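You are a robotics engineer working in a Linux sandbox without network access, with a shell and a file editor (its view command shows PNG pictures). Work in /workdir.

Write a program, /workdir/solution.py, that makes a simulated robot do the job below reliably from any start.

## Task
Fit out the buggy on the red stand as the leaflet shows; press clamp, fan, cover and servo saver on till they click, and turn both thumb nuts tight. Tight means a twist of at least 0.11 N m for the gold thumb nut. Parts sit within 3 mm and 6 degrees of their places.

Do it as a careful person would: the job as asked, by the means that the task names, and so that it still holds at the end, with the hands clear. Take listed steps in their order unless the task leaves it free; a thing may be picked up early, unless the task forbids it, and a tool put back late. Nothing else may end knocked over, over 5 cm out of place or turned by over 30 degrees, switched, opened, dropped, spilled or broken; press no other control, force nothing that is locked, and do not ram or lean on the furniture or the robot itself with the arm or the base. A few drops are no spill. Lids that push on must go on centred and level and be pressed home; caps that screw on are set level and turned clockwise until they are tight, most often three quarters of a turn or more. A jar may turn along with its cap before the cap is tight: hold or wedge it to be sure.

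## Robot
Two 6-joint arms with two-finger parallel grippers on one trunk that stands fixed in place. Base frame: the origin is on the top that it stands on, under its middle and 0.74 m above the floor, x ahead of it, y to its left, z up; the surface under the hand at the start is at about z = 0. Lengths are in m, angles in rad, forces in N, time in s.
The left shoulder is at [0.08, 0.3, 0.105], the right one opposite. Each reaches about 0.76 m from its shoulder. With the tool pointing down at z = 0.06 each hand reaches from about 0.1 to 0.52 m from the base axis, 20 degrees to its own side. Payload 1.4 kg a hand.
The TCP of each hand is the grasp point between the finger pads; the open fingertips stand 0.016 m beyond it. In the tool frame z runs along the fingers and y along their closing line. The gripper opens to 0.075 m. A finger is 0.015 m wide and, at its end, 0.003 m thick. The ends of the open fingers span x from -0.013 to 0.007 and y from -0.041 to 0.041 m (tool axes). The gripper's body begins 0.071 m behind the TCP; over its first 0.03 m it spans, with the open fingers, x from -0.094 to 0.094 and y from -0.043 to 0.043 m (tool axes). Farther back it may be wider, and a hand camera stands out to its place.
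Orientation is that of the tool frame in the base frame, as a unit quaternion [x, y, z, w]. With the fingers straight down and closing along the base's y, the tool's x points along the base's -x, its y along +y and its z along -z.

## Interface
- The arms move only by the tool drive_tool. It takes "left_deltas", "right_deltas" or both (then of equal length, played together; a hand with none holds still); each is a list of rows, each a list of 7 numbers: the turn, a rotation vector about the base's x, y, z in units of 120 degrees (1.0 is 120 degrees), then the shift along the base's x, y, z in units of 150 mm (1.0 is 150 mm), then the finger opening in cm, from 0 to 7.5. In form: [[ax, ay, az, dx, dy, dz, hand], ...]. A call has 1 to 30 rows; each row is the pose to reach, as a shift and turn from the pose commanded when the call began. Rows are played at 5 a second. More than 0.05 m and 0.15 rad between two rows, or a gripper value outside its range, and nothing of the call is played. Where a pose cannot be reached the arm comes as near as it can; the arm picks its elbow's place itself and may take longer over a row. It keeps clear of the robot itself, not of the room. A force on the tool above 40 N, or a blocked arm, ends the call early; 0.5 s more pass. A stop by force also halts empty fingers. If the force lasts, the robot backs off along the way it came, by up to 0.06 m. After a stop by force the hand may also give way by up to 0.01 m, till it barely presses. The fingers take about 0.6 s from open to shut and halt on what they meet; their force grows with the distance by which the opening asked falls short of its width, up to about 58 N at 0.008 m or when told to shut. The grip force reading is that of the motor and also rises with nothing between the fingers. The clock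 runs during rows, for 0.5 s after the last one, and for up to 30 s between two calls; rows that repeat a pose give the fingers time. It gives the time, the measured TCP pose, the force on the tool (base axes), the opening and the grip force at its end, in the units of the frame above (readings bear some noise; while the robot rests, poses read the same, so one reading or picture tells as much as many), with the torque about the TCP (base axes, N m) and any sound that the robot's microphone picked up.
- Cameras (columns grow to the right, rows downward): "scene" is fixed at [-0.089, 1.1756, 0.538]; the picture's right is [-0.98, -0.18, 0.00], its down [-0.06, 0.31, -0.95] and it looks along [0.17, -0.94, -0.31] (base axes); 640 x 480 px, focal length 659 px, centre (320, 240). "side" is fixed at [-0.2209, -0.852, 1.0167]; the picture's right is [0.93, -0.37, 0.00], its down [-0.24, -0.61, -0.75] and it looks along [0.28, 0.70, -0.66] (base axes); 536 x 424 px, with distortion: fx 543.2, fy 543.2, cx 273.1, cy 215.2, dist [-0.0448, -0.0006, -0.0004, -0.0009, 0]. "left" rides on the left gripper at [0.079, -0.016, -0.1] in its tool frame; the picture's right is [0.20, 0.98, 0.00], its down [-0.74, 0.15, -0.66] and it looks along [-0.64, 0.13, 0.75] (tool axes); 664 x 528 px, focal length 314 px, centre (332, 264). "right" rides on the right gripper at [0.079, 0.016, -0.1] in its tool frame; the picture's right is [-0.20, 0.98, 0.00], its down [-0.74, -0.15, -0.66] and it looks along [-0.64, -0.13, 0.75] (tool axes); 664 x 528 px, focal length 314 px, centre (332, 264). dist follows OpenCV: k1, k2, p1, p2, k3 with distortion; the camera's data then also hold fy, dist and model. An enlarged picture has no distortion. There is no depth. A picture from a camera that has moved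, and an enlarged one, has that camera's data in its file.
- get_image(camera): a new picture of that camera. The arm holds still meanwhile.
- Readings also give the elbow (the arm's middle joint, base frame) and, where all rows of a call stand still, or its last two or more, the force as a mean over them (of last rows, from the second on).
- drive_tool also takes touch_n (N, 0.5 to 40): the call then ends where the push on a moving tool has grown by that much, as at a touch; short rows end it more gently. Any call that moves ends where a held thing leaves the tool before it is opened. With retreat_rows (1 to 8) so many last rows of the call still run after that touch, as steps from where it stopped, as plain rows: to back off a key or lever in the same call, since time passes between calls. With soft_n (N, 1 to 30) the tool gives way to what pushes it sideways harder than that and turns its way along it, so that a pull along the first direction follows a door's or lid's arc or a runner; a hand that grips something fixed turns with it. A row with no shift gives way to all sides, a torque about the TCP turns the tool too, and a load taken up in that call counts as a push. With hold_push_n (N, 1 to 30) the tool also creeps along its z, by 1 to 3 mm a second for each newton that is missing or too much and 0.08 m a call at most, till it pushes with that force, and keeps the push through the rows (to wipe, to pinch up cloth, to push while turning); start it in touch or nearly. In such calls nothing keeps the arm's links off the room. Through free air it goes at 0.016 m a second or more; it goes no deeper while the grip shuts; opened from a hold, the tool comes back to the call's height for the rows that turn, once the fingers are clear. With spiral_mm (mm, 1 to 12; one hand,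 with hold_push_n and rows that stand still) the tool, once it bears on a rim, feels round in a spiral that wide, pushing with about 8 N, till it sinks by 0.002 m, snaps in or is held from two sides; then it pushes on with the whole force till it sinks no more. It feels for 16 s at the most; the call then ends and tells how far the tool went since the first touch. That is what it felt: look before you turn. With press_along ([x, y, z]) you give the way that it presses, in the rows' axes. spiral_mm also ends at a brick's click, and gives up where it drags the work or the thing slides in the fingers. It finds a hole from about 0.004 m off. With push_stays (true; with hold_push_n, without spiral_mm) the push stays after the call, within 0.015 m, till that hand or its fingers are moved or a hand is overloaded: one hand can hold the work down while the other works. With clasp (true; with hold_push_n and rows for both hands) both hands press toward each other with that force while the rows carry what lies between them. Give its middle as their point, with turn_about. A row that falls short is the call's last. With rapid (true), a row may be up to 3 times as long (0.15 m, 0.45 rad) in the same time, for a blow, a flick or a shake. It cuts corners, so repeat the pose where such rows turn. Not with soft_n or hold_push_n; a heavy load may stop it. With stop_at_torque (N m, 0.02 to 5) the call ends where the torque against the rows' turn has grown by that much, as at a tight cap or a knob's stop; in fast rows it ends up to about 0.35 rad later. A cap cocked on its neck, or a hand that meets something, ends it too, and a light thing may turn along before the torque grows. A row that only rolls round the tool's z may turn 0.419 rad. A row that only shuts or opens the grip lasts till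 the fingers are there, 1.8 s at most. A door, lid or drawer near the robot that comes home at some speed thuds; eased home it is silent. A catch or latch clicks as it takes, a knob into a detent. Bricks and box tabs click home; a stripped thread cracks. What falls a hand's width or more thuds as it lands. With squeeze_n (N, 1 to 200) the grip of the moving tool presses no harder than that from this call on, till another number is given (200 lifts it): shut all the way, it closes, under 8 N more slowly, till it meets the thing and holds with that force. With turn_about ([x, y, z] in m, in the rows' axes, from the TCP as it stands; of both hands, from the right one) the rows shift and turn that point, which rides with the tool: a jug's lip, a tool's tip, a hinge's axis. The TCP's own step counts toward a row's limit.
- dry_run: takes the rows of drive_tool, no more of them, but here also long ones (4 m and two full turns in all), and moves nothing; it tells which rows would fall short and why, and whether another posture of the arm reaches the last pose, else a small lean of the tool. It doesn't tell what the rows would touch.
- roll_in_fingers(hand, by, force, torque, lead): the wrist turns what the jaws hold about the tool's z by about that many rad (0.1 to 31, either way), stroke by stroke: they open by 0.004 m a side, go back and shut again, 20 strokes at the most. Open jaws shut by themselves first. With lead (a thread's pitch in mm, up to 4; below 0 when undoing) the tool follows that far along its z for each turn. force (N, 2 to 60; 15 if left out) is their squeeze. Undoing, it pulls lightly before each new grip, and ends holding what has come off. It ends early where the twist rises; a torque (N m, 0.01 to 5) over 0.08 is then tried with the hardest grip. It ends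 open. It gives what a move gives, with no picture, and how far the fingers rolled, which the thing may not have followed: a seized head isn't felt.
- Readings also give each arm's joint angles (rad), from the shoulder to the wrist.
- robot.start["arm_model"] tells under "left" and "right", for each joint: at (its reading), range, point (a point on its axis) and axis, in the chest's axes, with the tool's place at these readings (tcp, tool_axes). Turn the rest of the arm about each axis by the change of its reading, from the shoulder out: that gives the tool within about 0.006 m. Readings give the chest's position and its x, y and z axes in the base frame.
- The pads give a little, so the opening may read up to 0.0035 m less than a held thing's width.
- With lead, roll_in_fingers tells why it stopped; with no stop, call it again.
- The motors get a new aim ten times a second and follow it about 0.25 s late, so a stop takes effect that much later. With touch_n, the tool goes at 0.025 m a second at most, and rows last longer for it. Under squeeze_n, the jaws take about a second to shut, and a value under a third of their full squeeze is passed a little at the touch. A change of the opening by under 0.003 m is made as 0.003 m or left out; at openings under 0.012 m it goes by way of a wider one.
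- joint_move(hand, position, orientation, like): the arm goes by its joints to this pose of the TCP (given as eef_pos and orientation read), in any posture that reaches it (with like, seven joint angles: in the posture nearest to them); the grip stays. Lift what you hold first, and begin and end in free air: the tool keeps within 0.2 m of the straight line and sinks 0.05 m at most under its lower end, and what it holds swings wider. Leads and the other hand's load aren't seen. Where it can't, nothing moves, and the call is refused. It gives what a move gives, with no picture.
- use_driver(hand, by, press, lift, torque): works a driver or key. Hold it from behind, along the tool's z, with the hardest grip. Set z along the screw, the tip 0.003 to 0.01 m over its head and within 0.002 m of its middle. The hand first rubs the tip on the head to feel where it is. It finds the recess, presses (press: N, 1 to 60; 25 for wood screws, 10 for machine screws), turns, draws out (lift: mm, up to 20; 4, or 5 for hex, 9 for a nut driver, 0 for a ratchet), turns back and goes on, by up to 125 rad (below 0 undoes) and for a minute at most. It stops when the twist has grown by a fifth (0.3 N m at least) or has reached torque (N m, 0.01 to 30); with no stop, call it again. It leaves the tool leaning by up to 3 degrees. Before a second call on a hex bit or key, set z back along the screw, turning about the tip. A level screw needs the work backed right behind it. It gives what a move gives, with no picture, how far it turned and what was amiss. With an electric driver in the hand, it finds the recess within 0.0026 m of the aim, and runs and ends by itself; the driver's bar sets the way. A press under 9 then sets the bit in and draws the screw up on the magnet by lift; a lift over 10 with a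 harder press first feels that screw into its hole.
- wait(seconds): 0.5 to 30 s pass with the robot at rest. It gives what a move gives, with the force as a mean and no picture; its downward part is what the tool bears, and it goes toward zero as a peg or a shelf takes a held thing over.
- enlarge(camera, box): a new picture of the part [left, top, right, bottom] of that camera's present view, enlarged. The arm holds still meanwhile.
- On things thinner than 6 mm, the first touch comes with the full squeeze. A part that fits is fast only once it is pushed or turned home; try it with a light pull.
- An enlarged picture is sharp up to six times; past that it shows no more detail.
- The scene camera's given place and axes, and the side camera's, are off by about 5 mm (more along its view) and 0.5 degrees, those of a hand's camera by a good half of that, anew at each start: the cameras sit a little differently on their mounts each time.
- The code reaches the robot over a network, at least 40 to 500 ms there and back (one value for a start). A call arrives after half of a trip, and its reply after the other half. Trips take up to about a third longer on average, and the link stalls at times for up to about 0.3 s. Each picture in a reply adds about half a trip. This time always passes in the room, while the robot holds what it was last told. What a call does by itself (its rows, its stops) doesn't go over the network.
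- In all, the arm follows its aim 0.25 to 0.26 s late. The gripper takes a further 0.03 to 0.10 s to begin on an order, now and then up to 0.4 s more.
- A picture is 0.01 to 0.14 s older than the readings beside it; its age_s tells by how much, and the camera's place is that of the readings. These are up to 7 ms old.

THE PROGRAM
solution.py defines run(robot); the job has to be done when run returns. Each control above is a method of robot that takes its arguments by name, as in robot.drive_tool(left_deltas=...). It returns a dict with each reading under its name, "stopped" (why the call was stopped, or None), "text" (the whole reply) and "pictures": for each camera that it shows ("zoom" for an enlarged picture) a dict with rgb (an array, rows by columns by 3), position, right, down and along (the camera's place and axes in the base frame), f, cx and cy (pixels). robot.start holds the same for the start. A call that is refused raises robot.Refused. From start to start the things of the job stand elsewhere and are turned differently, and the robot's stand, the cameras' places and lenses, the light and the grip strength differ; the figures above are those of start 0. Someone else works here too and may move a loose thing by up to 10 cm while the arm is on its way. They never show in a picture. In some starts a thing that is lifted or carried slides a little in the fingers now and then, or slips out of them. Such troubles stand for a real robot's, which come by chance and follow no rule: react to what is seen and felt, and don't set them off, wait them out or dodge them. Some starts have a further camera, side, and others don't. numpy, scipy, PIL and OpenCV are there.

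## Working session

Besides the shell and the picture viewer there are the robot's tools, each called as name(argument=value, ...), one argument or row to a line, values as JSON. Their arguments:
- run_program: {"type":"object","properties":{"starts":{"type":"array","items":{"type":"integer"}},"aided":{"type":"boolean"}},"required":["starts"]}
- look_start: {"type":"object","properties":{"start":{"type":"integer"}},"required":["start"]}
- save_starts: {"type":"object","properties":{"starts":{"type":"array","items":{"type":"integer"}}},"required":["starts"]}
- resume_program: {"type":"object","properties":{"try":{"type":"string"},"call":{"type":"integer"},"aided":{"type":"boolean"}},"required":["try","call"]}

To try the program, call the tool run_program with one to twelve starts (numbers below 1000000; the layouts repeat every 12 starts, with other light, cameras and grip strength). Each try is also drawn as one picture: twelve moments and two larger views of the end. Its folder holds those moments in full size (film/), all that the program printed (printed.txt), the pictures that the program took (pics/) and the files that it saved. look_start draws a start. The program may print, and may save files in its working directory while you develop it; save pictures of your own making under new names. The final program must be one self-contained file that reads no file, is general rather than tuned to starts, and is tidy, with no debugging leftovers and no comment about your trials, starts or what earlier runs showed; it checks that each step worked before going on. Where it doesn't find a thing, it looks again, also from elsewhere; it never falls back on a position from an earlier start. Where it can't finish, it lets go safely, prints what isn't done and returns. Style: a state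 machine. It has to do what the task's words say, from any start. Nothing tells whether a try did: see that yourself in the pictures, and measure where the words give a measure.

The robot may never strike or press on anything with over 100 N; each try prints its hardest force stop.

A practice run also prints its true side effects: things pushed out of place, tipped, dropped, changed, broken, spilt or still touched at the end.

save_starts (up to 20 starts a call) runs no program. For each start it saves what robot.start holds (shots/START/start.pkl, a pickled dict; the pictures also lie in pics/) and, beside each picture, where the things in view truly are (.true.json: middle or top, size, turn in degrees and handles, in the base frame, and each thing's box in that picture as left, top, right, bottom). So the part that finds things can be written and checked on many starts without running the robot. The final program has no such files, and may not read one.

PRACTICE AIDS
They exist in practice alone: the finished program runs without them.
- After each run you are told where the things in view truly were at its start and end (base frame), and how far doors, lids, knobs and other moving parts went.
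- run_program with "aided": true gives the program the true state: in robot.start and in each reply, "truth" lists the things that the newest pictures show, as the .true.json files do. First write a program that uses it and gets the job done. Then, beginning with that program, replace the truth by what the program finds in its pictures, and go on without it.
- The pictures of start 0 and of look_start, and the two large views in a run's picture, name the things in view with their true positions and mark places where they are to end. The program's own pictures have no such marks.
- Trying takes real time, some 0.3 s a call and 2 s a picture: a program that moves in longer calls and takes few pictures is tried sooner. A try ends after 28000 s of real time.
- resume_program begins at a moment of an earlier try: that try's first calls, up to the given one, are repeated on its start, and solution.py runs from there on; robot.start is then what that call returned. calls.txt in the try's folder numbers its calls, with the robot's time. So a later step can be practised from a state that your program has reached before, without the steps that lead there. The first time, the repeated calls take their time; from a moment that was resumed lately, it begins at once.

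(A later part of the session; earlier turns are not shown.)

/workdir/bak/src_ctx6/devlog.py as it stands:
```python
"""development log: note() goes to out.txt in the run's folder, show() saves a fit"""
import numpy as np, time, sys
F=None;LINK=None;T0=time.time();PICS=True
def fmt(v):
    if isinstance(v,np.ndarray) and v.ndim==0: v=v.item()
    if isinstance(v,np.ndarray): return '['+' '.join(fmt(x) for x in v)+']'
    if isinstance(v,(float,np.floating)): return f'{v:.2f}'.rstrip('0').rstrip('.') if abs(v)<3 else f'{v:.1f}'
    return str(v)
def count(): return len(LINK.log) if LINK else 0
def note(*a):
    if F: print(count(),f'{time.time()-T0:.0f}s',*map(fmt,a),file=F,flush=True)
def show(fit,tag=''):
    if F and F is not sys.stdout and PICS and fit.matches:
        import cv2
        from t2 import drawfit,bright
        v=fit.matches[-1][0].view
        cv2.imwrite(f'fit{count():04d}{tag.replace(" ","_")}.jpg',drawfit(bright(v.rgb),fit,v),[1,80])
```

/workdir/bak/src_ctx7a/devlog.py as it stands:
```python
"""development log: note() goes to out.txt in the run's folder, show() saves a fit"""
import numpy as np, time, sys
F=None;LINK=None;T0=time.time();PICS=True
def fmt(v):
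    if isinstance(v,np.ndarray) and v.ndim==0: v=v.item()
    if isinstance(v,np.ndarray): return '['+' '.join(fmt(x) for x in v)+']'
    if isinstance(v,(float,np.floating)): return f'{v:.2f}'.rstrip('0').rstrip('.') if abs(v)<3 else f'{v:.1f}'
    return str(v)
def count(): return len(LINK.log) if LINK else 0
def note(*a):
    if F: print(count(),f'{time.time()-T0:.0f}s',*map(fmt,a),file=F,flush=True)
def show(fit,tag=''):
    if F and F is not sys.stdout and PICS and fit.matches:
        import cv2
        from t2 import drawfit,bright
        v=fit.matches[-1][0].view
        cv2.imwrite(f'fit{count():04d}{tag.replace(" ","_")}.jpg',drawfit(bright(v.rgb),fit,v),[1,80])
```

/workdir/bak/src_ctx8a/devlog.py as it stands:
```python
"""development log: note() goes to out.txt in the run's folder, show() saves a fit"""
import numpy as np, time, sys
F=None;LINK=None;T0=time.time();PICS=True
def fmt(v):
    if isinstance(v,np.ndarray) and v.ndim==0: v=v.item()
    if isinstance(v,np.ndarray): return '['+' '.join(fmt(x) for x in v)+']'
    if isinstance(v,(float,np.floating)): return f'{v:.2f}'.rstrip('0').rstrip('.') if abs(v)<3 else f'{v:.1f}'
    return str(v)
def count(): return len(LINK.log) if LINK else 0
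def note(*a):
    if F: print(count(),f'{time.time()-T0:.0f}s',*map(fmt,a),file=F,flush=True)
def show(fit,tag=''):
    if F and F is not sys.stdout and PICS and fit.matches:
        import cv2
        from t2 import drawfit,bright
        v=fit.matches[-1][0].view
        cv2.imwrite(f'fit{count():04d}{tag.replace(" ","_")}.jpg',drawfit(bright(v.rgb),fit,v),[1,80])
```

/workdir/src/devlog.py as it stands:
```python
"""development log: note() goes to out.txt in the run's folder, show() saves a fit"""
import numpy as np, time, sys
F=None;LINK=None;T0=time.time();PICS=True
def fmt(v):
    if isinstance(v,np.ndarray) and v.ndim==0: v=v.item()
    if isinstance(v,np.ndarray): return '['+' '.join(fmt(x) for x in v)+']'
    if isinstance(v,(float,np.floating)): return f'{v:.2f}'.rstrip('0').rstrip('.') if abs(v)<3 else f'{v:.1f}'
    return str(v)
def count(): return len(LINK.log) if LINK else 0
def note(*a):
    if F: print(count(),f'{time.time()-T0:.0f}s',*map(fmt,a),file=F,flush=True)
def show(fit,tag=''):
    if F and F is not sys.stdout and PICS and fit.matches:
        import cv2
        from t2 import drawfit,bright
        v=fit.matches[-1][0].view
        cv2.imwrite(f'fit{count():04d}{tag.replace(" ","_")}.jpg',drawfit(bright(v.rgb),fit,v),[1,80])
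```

```bash
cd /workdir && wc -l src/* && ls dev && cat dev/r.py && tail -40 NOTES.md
```

```text
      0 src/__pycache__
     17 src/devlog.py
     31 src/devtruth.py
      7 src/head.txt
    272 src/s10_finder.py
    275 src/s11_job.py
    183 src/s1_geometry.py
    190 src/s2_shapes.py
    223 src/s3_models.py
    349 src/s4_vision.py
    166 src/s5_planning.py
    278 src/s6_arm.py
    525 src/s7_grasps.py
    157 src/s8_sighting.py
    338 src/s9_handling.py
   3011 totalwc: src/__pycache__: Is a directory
```

```bash
cd /workdir && ls dev; cat dev/r.py; cat src/s11_job.py
```

```text
__pycache__
b1.py
b2.py
b3.py
both.sh
build.py
c1.py
c2.py
c3.py
c4.pkl
c4.py
c5.pkl
c5.py
c6.pkl
c7.pkl
c7_old.pkl
ck.py
d1.py
d2.py
d3.py
d4.py
d5.py
d6.py
d7.py
dry.py
e1.py
e2.py
e3.py
e4.py
ed.py
f1.py
g1.py
g1.txt
g1a.txt
g1b.txt
g2.py
g3.py
g4.py
g5.py
g6.py
g7.py
h1.py
h2.py
k1.py
l.py
layouts.py
lib0.py
m.py
mont.py
o1.py
o2.py
o3.py
p0.py
p1.py
p2.py
p3.py
r.py
s1.py
st.py
sv.py
t2.py
tools.py
tr.sh
truths.py
u1.py
u2.py
u3.py
x.py
y.py
"""experiment runner: logging link, checkpoints, aided survey"""
import zlib,sys,os,pickle,time,copyreg,glob,traceback
sys.path[:0]=['/workdir/src','/workdir/dev']
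import devlog
from s10_finder import *
from devtruth import *
from f1 import BB
from x import true_parts
np.set_printoptions(precision=4,suppress=True,linewidth=170)
def kind_named(n): return next(k for k in KIT if k.name==n)
copyreg.pickle(Kind,lambda k:(kind_named,(k.name,)))
def rebuild(c,d):
    o=c.__new__(c);o.__dict__.update(d);return o
copyreg.pickle(Table,lambda t:(rebuild,(Table,{k:v for k,v in vars(t).items() if k!='clutter'})))
def unzipped(d):
    d=dict(d);d['colours']=np.frombuffer(zlib.decompress(d['colours']),np.int32).reshape(d['size'][::-1]);return rebuild(Record,d)
copyreg.pickle(Record,lambda r:(unzipped,({**vars(r),'colours':zlib.compress(r.colours.tobytes(),1)},)))
copyreg.pickle(type(BUGGY),lambda x:(the_buggy,()))
def the_buggy(): return BUGGY
def start_no(): return int(os.getcwd().split('start')[-1])
def nolink(): return None
class LogLink(Link):
    limit=1500
    def __init__(s,robot,n=0):
        super().__init__(robot);s.start=start_no();s.log=[None]*n;s.seen={};s.truth=None;s.chassis=BB(start_no());s.take(robot.start)
        devlog.LINK=s;devlog.F=open('out.txt','w');devlog.T0=time.time()
    def __reduce__(s): return nolink,()
    def take(s,r):
        if r.get('truth'):
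            s.truth=r['truth']
            for t in s.truth:
                if kind_of(t): s.seen[t['name'],tuple(t['centre']) if 'gold' in t['name'] else 0]=t
                if t['name']=='buggy chassis': s.chassis=flat(*t['centre'][:2],0,(t['yaw']+90)*DEG)@flat(0,-.009)
    def call(s,name,**k):
        if time.time()-devlog.T0>s.limit: raise TimeoutError('dev limit')
        t=time.time();r=super().call(name,**k);s.take(r)
        s.log.append(dict(n=len(s.log)+1,name=name,args=k,r={a:b for a,b in r.items() if a!='pictures'},dt=time.time()-t))
        if r.get('heard') or r.get('stopped'): note('   HEARD',r.get('heard'),r.get('stopped'))
        if 'out of reach' in r['text']: note('   REACH',r['text'].split('as far as the arm can')[1].split('\n')[0])
        return r
    def save(s): pickle.dump(s.log,open('log.pkl','wb'))
def checkpoint(L,state,tag=''):
    L.call('wait',seconds=.5);pickle.dump(state,open(f'ck{len(L.log)}.pkl','wb'));note('CHECKPOINT',tag)
def restore(robot,path):
    n=int(path.split('ck')[-1]);L=LogLink(robot,n);b=pickle.load(open(glob.glob('/workdir/runs/'+path.replace('/','*/')+'.pkl')[0],'rb'))
    for a in getattr(b,'bench',b).arms.values(): a.link=L
    return L,b
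def opts(b,p,where,seated=False): return [Options(b.planned_space(a,p),p.kind,where,seated) for a in b.arms.values()]
def lean(h): return round(np.degrees(np.arccos(min(1,-h.tool[2,2]))))
from s11_job import *
class Aided(Job):
    stop=None;marks=('choose','seat')
    def attempt(s,state):
        n=state.__name__
        s.troubles-=n=='recover'
        if n=='give_up' or s.troubles<0 or n=='search' and s.rounds>6 or s.stop and s.stop(s,n): checkpoint(devlog.LINK,(s.__dict__,n),f'{n} {s.step}');return None
        if n in s.marks and not getattr(s,'resumed',0): checkpoint(devlog.LINK,(s.__dict__,n),f'{n} {s.step}')
        s.resumed=0;return super().attempt(state)
def mend(job):
    """attributes that older checkpoints lack"""
    for k,v in dict(link=devlog.LINK,placed=False,clicks=0,rakings=0,wanted=[MOTOR],stuck=None,pushed=None,trouble=None).items(): job.__dict__.setdefault(k,v)
    for a in job.bench.arms.values(): a.__dict__.setdefault('failures',[])
    t=job.bench.table
    if not hasattr(t,'beyond'): t.beyond=np.zeros_like(t.bare);t.trim();t.lean_back()
def go_on(robot,path=None,stop=None,cls=Aided,step=None,limit=1500,troubles=6,profile=False):
    """runs the job from a checkpoint ('013/ck45') or from the start"""
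    if path:
        n=int(path.split('ck')[-1]);L=LogLink(robot,n);D=pickle.load(open(glob.glob('/workdir/runs/'+path.replace('/','*/')+'.pkl')[0],'rb'))
        if isinstance(D,Bench): job=cls.__new__(cls);job.bench=D;job.step=job.setbacks=0;name='choose'
        else: job=cls.__new__(cls);job.__dict__.update(D[0] if isinstance(D[0],dict) else D[0].__dict__);name=D[1]
        for a in job.bench.arms.values(): a.link=L
        job.resumed=1;mend(job);job.link=L
        if step is not None: job.step=step
    else: L=LogLink(robot);job=cls(L);name='locate'
    cls.stop=staticmethod(stop) if stop else None;L.limit=limit;job.troubles=troubles;cv2.setNumThreads(1)
    if profile:
        import cProfile;pr=cProfile.Profile();pr.enable()
    try: job.run(getattr(job,name))
    except Exception: traceback.print_exc(file=devlog.F)
    finally:
        L.save();note('END cpu',time.process_time(),'step',job.step)
        if profile: pr.dump_stats('prof.bin')
    return job
from s10_finder import *  # DEV
import devlog  # DEV

# ----------------------------------------------------------------------------------------------------------------------
# The job, as a state machine: each state is a method that returns the next one
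# ----------------------------------------------------------------------------------------------------------------------
STEPS = [(kind, seat) for kind in KIT for seat in kind.seats]
MOST_SETBACKS, MOST_RAKINGS, HARD_RAKING = 10, 8, 15
MISHAPS = (Trouble, ArithmeticError, LookupError, ValueError)


class Job:
    def __init__(self, link):
        self.link, self.bench = link, Bench({hand: Arm(link, hand) for hand in HANDS})
        self.step, self.setbacks, self.rakings, self.clicks = 0, 0, 0, 0
        self.finder, self.rounds, self.wanted, self.placed = None, 0, [MOTOR], False
        self.part, self.hand, self.holds, self.stuck, self.pushed, self.trouble = [None] * 6

    def run(self, state):
        while state:
            state = self.attempt(state)

    def attempt(self, state):
        try:
            return state()
        except MISHAPS as trouble:
            note('TROUBLE', trouble if isinstance(trouble, Trouble) else __import__('traceback').format_exc())  # DEV
            self.trouble, self.setbacks = trouble, self.setbacks + 1
            return self.recover if self.setbacks <= MOST_SETBACKS else self.give_up

    def loose(self, kind):
        return [part for part in self.bench.parts if part.kind is kind and part.seat is None]

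    def options(self, part, seat=None):
        """Each arm's grasps of a part where it lies, or on a seat."""
        return [Options(self.bench.planned_space(arm, part), part.kind, part.where if seat is None else seat, seat is not None)
                for arm in self.bench.arms.values()]

    def seat_options(self, part):
        return self.options(part, part.kind.seats[sum(other.kind is part.kind for other in self.bench.parts if other.seat is not None)])

    # Getting to know the bench

    def locate(self):
        """Finds the buggy, and by it where each hand truly is."""
        bench = self.bench
        bench.table = Table(np.eye(4))
        first, buggy = find_buggy(bench)
        for arm in bench.arms.values():
            arm.origin = inv(buggy)
        bench.table, bench.buggy = Table(inv(buggy)), [(BUGGY, np.eye(4))]
        sights = list(calibrate(bench, first, 5))
        bench.other(first).origin, bench.table = first.base, Table(first.base)
        note('base off', step_of(devlog.LINK.chassis @ first.base) * 1000)  # DEV
        self.finder = Finder(bench)
        for sight in itertools.chain(sights, calibrate(bench, bench.other(first), 5)):
            self.finder.keep(sight)
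        bench.table.account_for(BUGGY, np.eye(4), 0.02)
        return self.survey

    def survey(self):
        """Looks all over the table."""
        for _ in range(16):
            if not self.finder.explore(60):
                break
        self.finder.trim()
        return self.search

    def search(self):
        """Follows up what the pictures suggest, and takes more of them while parts are missing."""
        self.finder.follow_up(max(0.35 - 0.04 * self.rounds, 0.15), 1 + self.rounds // 2, max(PROOF - 0.04 * self.rounds, 0.18))
        note('missing', [kind.name for kind in self.finder.missing()])  # DEV
        if not set(self.finder.missing()) & set(KIT if self.rounds < 4 and self.step == 0 else self.wanted):
            self.rounds = 0
            if not self.finder.missing():
                self.finder.forget()
            return self.choose
        self.rounds += 1
        if self.rounds > 10:
            self.trouble = Trouble('not all parts can be found')
            return self.give_up
        for _ in range(3):
            self.finder.explore(0, 1 + 0.8 * self.rounds)
        return self.search

    # Choosing what to do next

    def choose(self):
        """Goes for the next part of the leaflet. The nuts have to be within the fingers' reach while the strap is still loose."""
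        if self.step == len(STEPS):
            return self.finish
        kind = STEPS[self.step][0]
        self.wanted = [NUT, STRAP] if kind is STRAP else [kind]
        if set(self.wanted) & set(self.finder.missing()):
            return self.search
        for part in sum(map(self.loose, self.wanted), [])[:None if kind is STRAP else 1]:
            self.part, self.hand, picks = part, None, self.options(part)
            hard = min(cheapest(pick.costs, pick.hold)[0] for pick in picks) > WORST_HOLD
            if hard and STRAP not in (part.kind, *[p.kind for p in self.bench.parts if p.seat is not None]) and self.rakings < MOST_RAKINGS:
                self.stuck, self.wanted = part, self.wanted + [STRAP]
                return self.free if self.loose(STRAP) else self.search
        move = next_move(self.bench, part, picks, self.seat_options(part))[1]
        if move is None:
            raise Trouble(f'there is no way to take the {kind.name}')
        return self.begin(part, move)

    def free(self):
        """Goes for the strap to rake a part into the open, or first for a neighbour that is in the way of that."""
        stuck, strap = self.stuck, self.loose(STRAP)[0]
        self.rakings += 1
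        cost, move = rake_move(self.bench, stuck, strap, self.options(strap))
        note('rake', stuck.kind.name, stuck.middle * 1000, cost)  # DEV
        if cost > HARD_RAKING:
            gaps = {part: distance_to([part.thing], apply(stuck.where, skin(stuck.kind)), 0.1).min()
                    for part in self.bench.parts if part.seat is None and part not in (stuck, strap)}
            for part in sorted((part for part in gaps if gaps[part] < 0.09), key=gaps.get):
                clearing_cost, clearing = staged_move(self.bench, part, first_holds(self.options(part)),
                                                      self.seat_options(part), [stuck.middle])
                if clearing_cost < cost:
                    return self.begin(part, clearing)
        if move is None:
            self.rakings = MOST_RAKINGS
            return self.choose
        return self.begin(strap, move)

    def begin(self, part, move):
        self.part, self.holds, self.hand = part, move, Hand(self.bench, move[0].arm)
        first, last = self.holds  # DEV
        note('MOVE', part.kind.name, first.arm.hand, first.cost, np.arccos(min(1, -first.tool[2, 2])) / DEG, '>', last.cost, np.arccos(min(1, -last.tool[2, 2])) / DEG, 'seat' if getattr(last, 'seated', 0) else last.where[:3, 3] * 1000, getattr(last, 'shift', 0) * 1000, 'tip', apply(first.grasp, TIP) * 1000, 'w', first.width * 1000)  # DEV
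        return self.take

    # Moving and fitting parts

    def take(self):
        self.hand.grab(self.part, self.holds[0])
        self.hand.lift(self.holds[0])
        goal = self.holds[1]
        return self.rake if isinstance(goal, Sweep) else self.seat if goal.seated else self.put_down

    def put_down(self):
        self.hand.put_down(self.holds[1])
        return self.follow if self.pushed else self.choose

    def rake(self):
        self.pushed = self.holds[1].pushed
        self.hand.rake(self.holds[1])
        return self.set_aside

    def set_aside(self):
        """Finds a free place for what the hand holds."""
        space, away = self.bench.planned_space(self.hand.arm, self.part), [self.pushed.middle] if self.pushed else []
        move = staged_move(self.bench, self.part, [(space, self.holds[0])], self.seat_options(self.part), away)[1]
        if move is None:
            raise Trouble(f'there is no free place for the {self.part.kind.name}')
        self.holds = move
        note('aside', move[1].cost, move[1].where[:3, 3] * 1000)  # DEV
        return self.put_down

    def follow(self):
        """Looks where a part has been pushed to."""
        part, self.pushed = self.pushed, None
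        self.look_for(part)
        return self.choose

    def look_for(self, part):
        self.bench.parts.remove(part)
        self.finder.forget(part.middle)
        self.finder.inspect(part.kind, part.where)

    def seat(self):
        self.clicks = self.link.clicks
        self.hand.seat(self.holds[1], self.setbacks < 3)
        return self.release

    def release(self):
        hold = self.holds[1]
        self.part.where, self.placed = hold.where, True
        self.hand.leave(hold.gap, hold.open_way)
        return self.tighten if self.part.kind is NUT else self.check

    def retake(self):
        """Takes hold again of a part that has not gone home."""
        hold = copy.copy(self.holds[1])
        hold.where, hold.tool = self.part.where, self.part.where @ hold.grasp
        self.holds = hold, self.holds[1]
        self.hand.grab(self.part, hold)
        if self.hand.comes_off():
            self.placed = False
            self.hand.lift(hold)
            return self.seat
        if self.part.kind.button is not None:
            self.hand.press(self.clicks)
        return self.release

    def tighten(self):
        arcs = {arm: turning_arc(self.bench.planned_space(arm, self.part), self.part.where) for arm in self.bench.arms.values()}
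        arm = max(arcs, key=lambda arm: len(arcs[arm]) + 8 * (arm is self.hand.arm))
        self.hand = Hand(self.bench, arm)
        if len(arcs[arm]) < 5 or not self.hand.tighten(arcs[arm]):
            raise Trouble('the thumb nut does not get tight')
        return self.check

    def check(self):
        """Looks whether the part lies on its seat; where it does not seem to, looks once more from elsewhere."""
        bench, arm, part, seat = self.bench, self.hand.arm, self.part, self.holds[1].where
        clicked = part.kind.button is not None and self.link.clicks > self.clicks
        for again in (False, True):
            for q in free_views(bench, arm, [part.middle], [0.16, 0.2], [50, 65], 0.03, 1) if again else ():
                bench.travel(arm, q, OPEN)
            sight = arm.look([None, zoom_on(arm, corners_round(part.kind, seat, 0.02))])
            fit_buggy(bench, sight)
            fit = fit_placed(bench, sight, part, seat)
            versus(part, part.where)  # DEV
            home = is_home(part.kind, part.where, seat)
            if clicked or home and fit.score > (0.5 if again else 0.7):
                part.where = part.where if home else seat
                return self.advance
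        if fit.score < 0.4:
            raise Lost(f'the {part.kind.name} is not on its seat')
        raise Trouble(f'the {part.kind.name} has not gone home')

    def advance(self):
        self.part.seat, self.hand, self.part, self.placed = self.holds[1].where, None, None, False
        self.step, self.setbacks, self.rakings = self.step + 1, 0, 0
        for arm in self.bench.arms.values():
            arm.failures = []
        return self.choose

    # Setbacks and the end

    def recover(self):
        """Gets the hand clear, lays aside what it still holds, and looks anew for a part that is lost."""
        if self.finder is None:
            return self.locate
        hand, part = self.hand, self.part
        if hand:
            hand.arm.failures.append(hand.arm.tool())
            if hand.arm.load and hand.grips(self.holds[0]) and not self.placed:
                hand.back_off()
                return self.set_aside
            if hand.arm.load and not self.placed:
                part.where = resting(part.kind, hand.where)
            hand.let_go(self.holds[0].gap)
        if self.placed and not isinstance(self.trouble, Lost):
            return self.tighten if part.kind is NUT else self.retake
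        self.hand, self.part, self.placed = None, None, False
        if part:
            self.look_for(part)
        return self.follow if self.pushed else self.choose

    def give_up(self):
        """Tells what is not done, and lays down what is still in the hand."""
        print(f'Giving up, as {self.trouble}. Not fitted:', ', '.join(kind.name for kind, _ in STEPS[self.step:]))
        if self.hand:
            with contextlib.suppress(*MISHAPS):
                if self.hand.arm.load and not self.placed:
                    self.hand.back_off()
                    self.set_aside()
                    self.hand.put_down(self.holds[1])
            with contextlib.suppress(*MISHAPS):
                self.hand.let_go(self.holds[0].gap)
        return self.finish

    def finish(self):
        for arm in self.bench.arms.values():
            with contextlib.suppress(*MISHAPS):
                self.bench.park(arm)
        print(f'{self.step} of {len(STEPS)} parts are fitted.')
        note('FINISHED')  # DEV
        return None


def run(robot):
    job = Job(Link(robot))
    job.run(job.locate)
```

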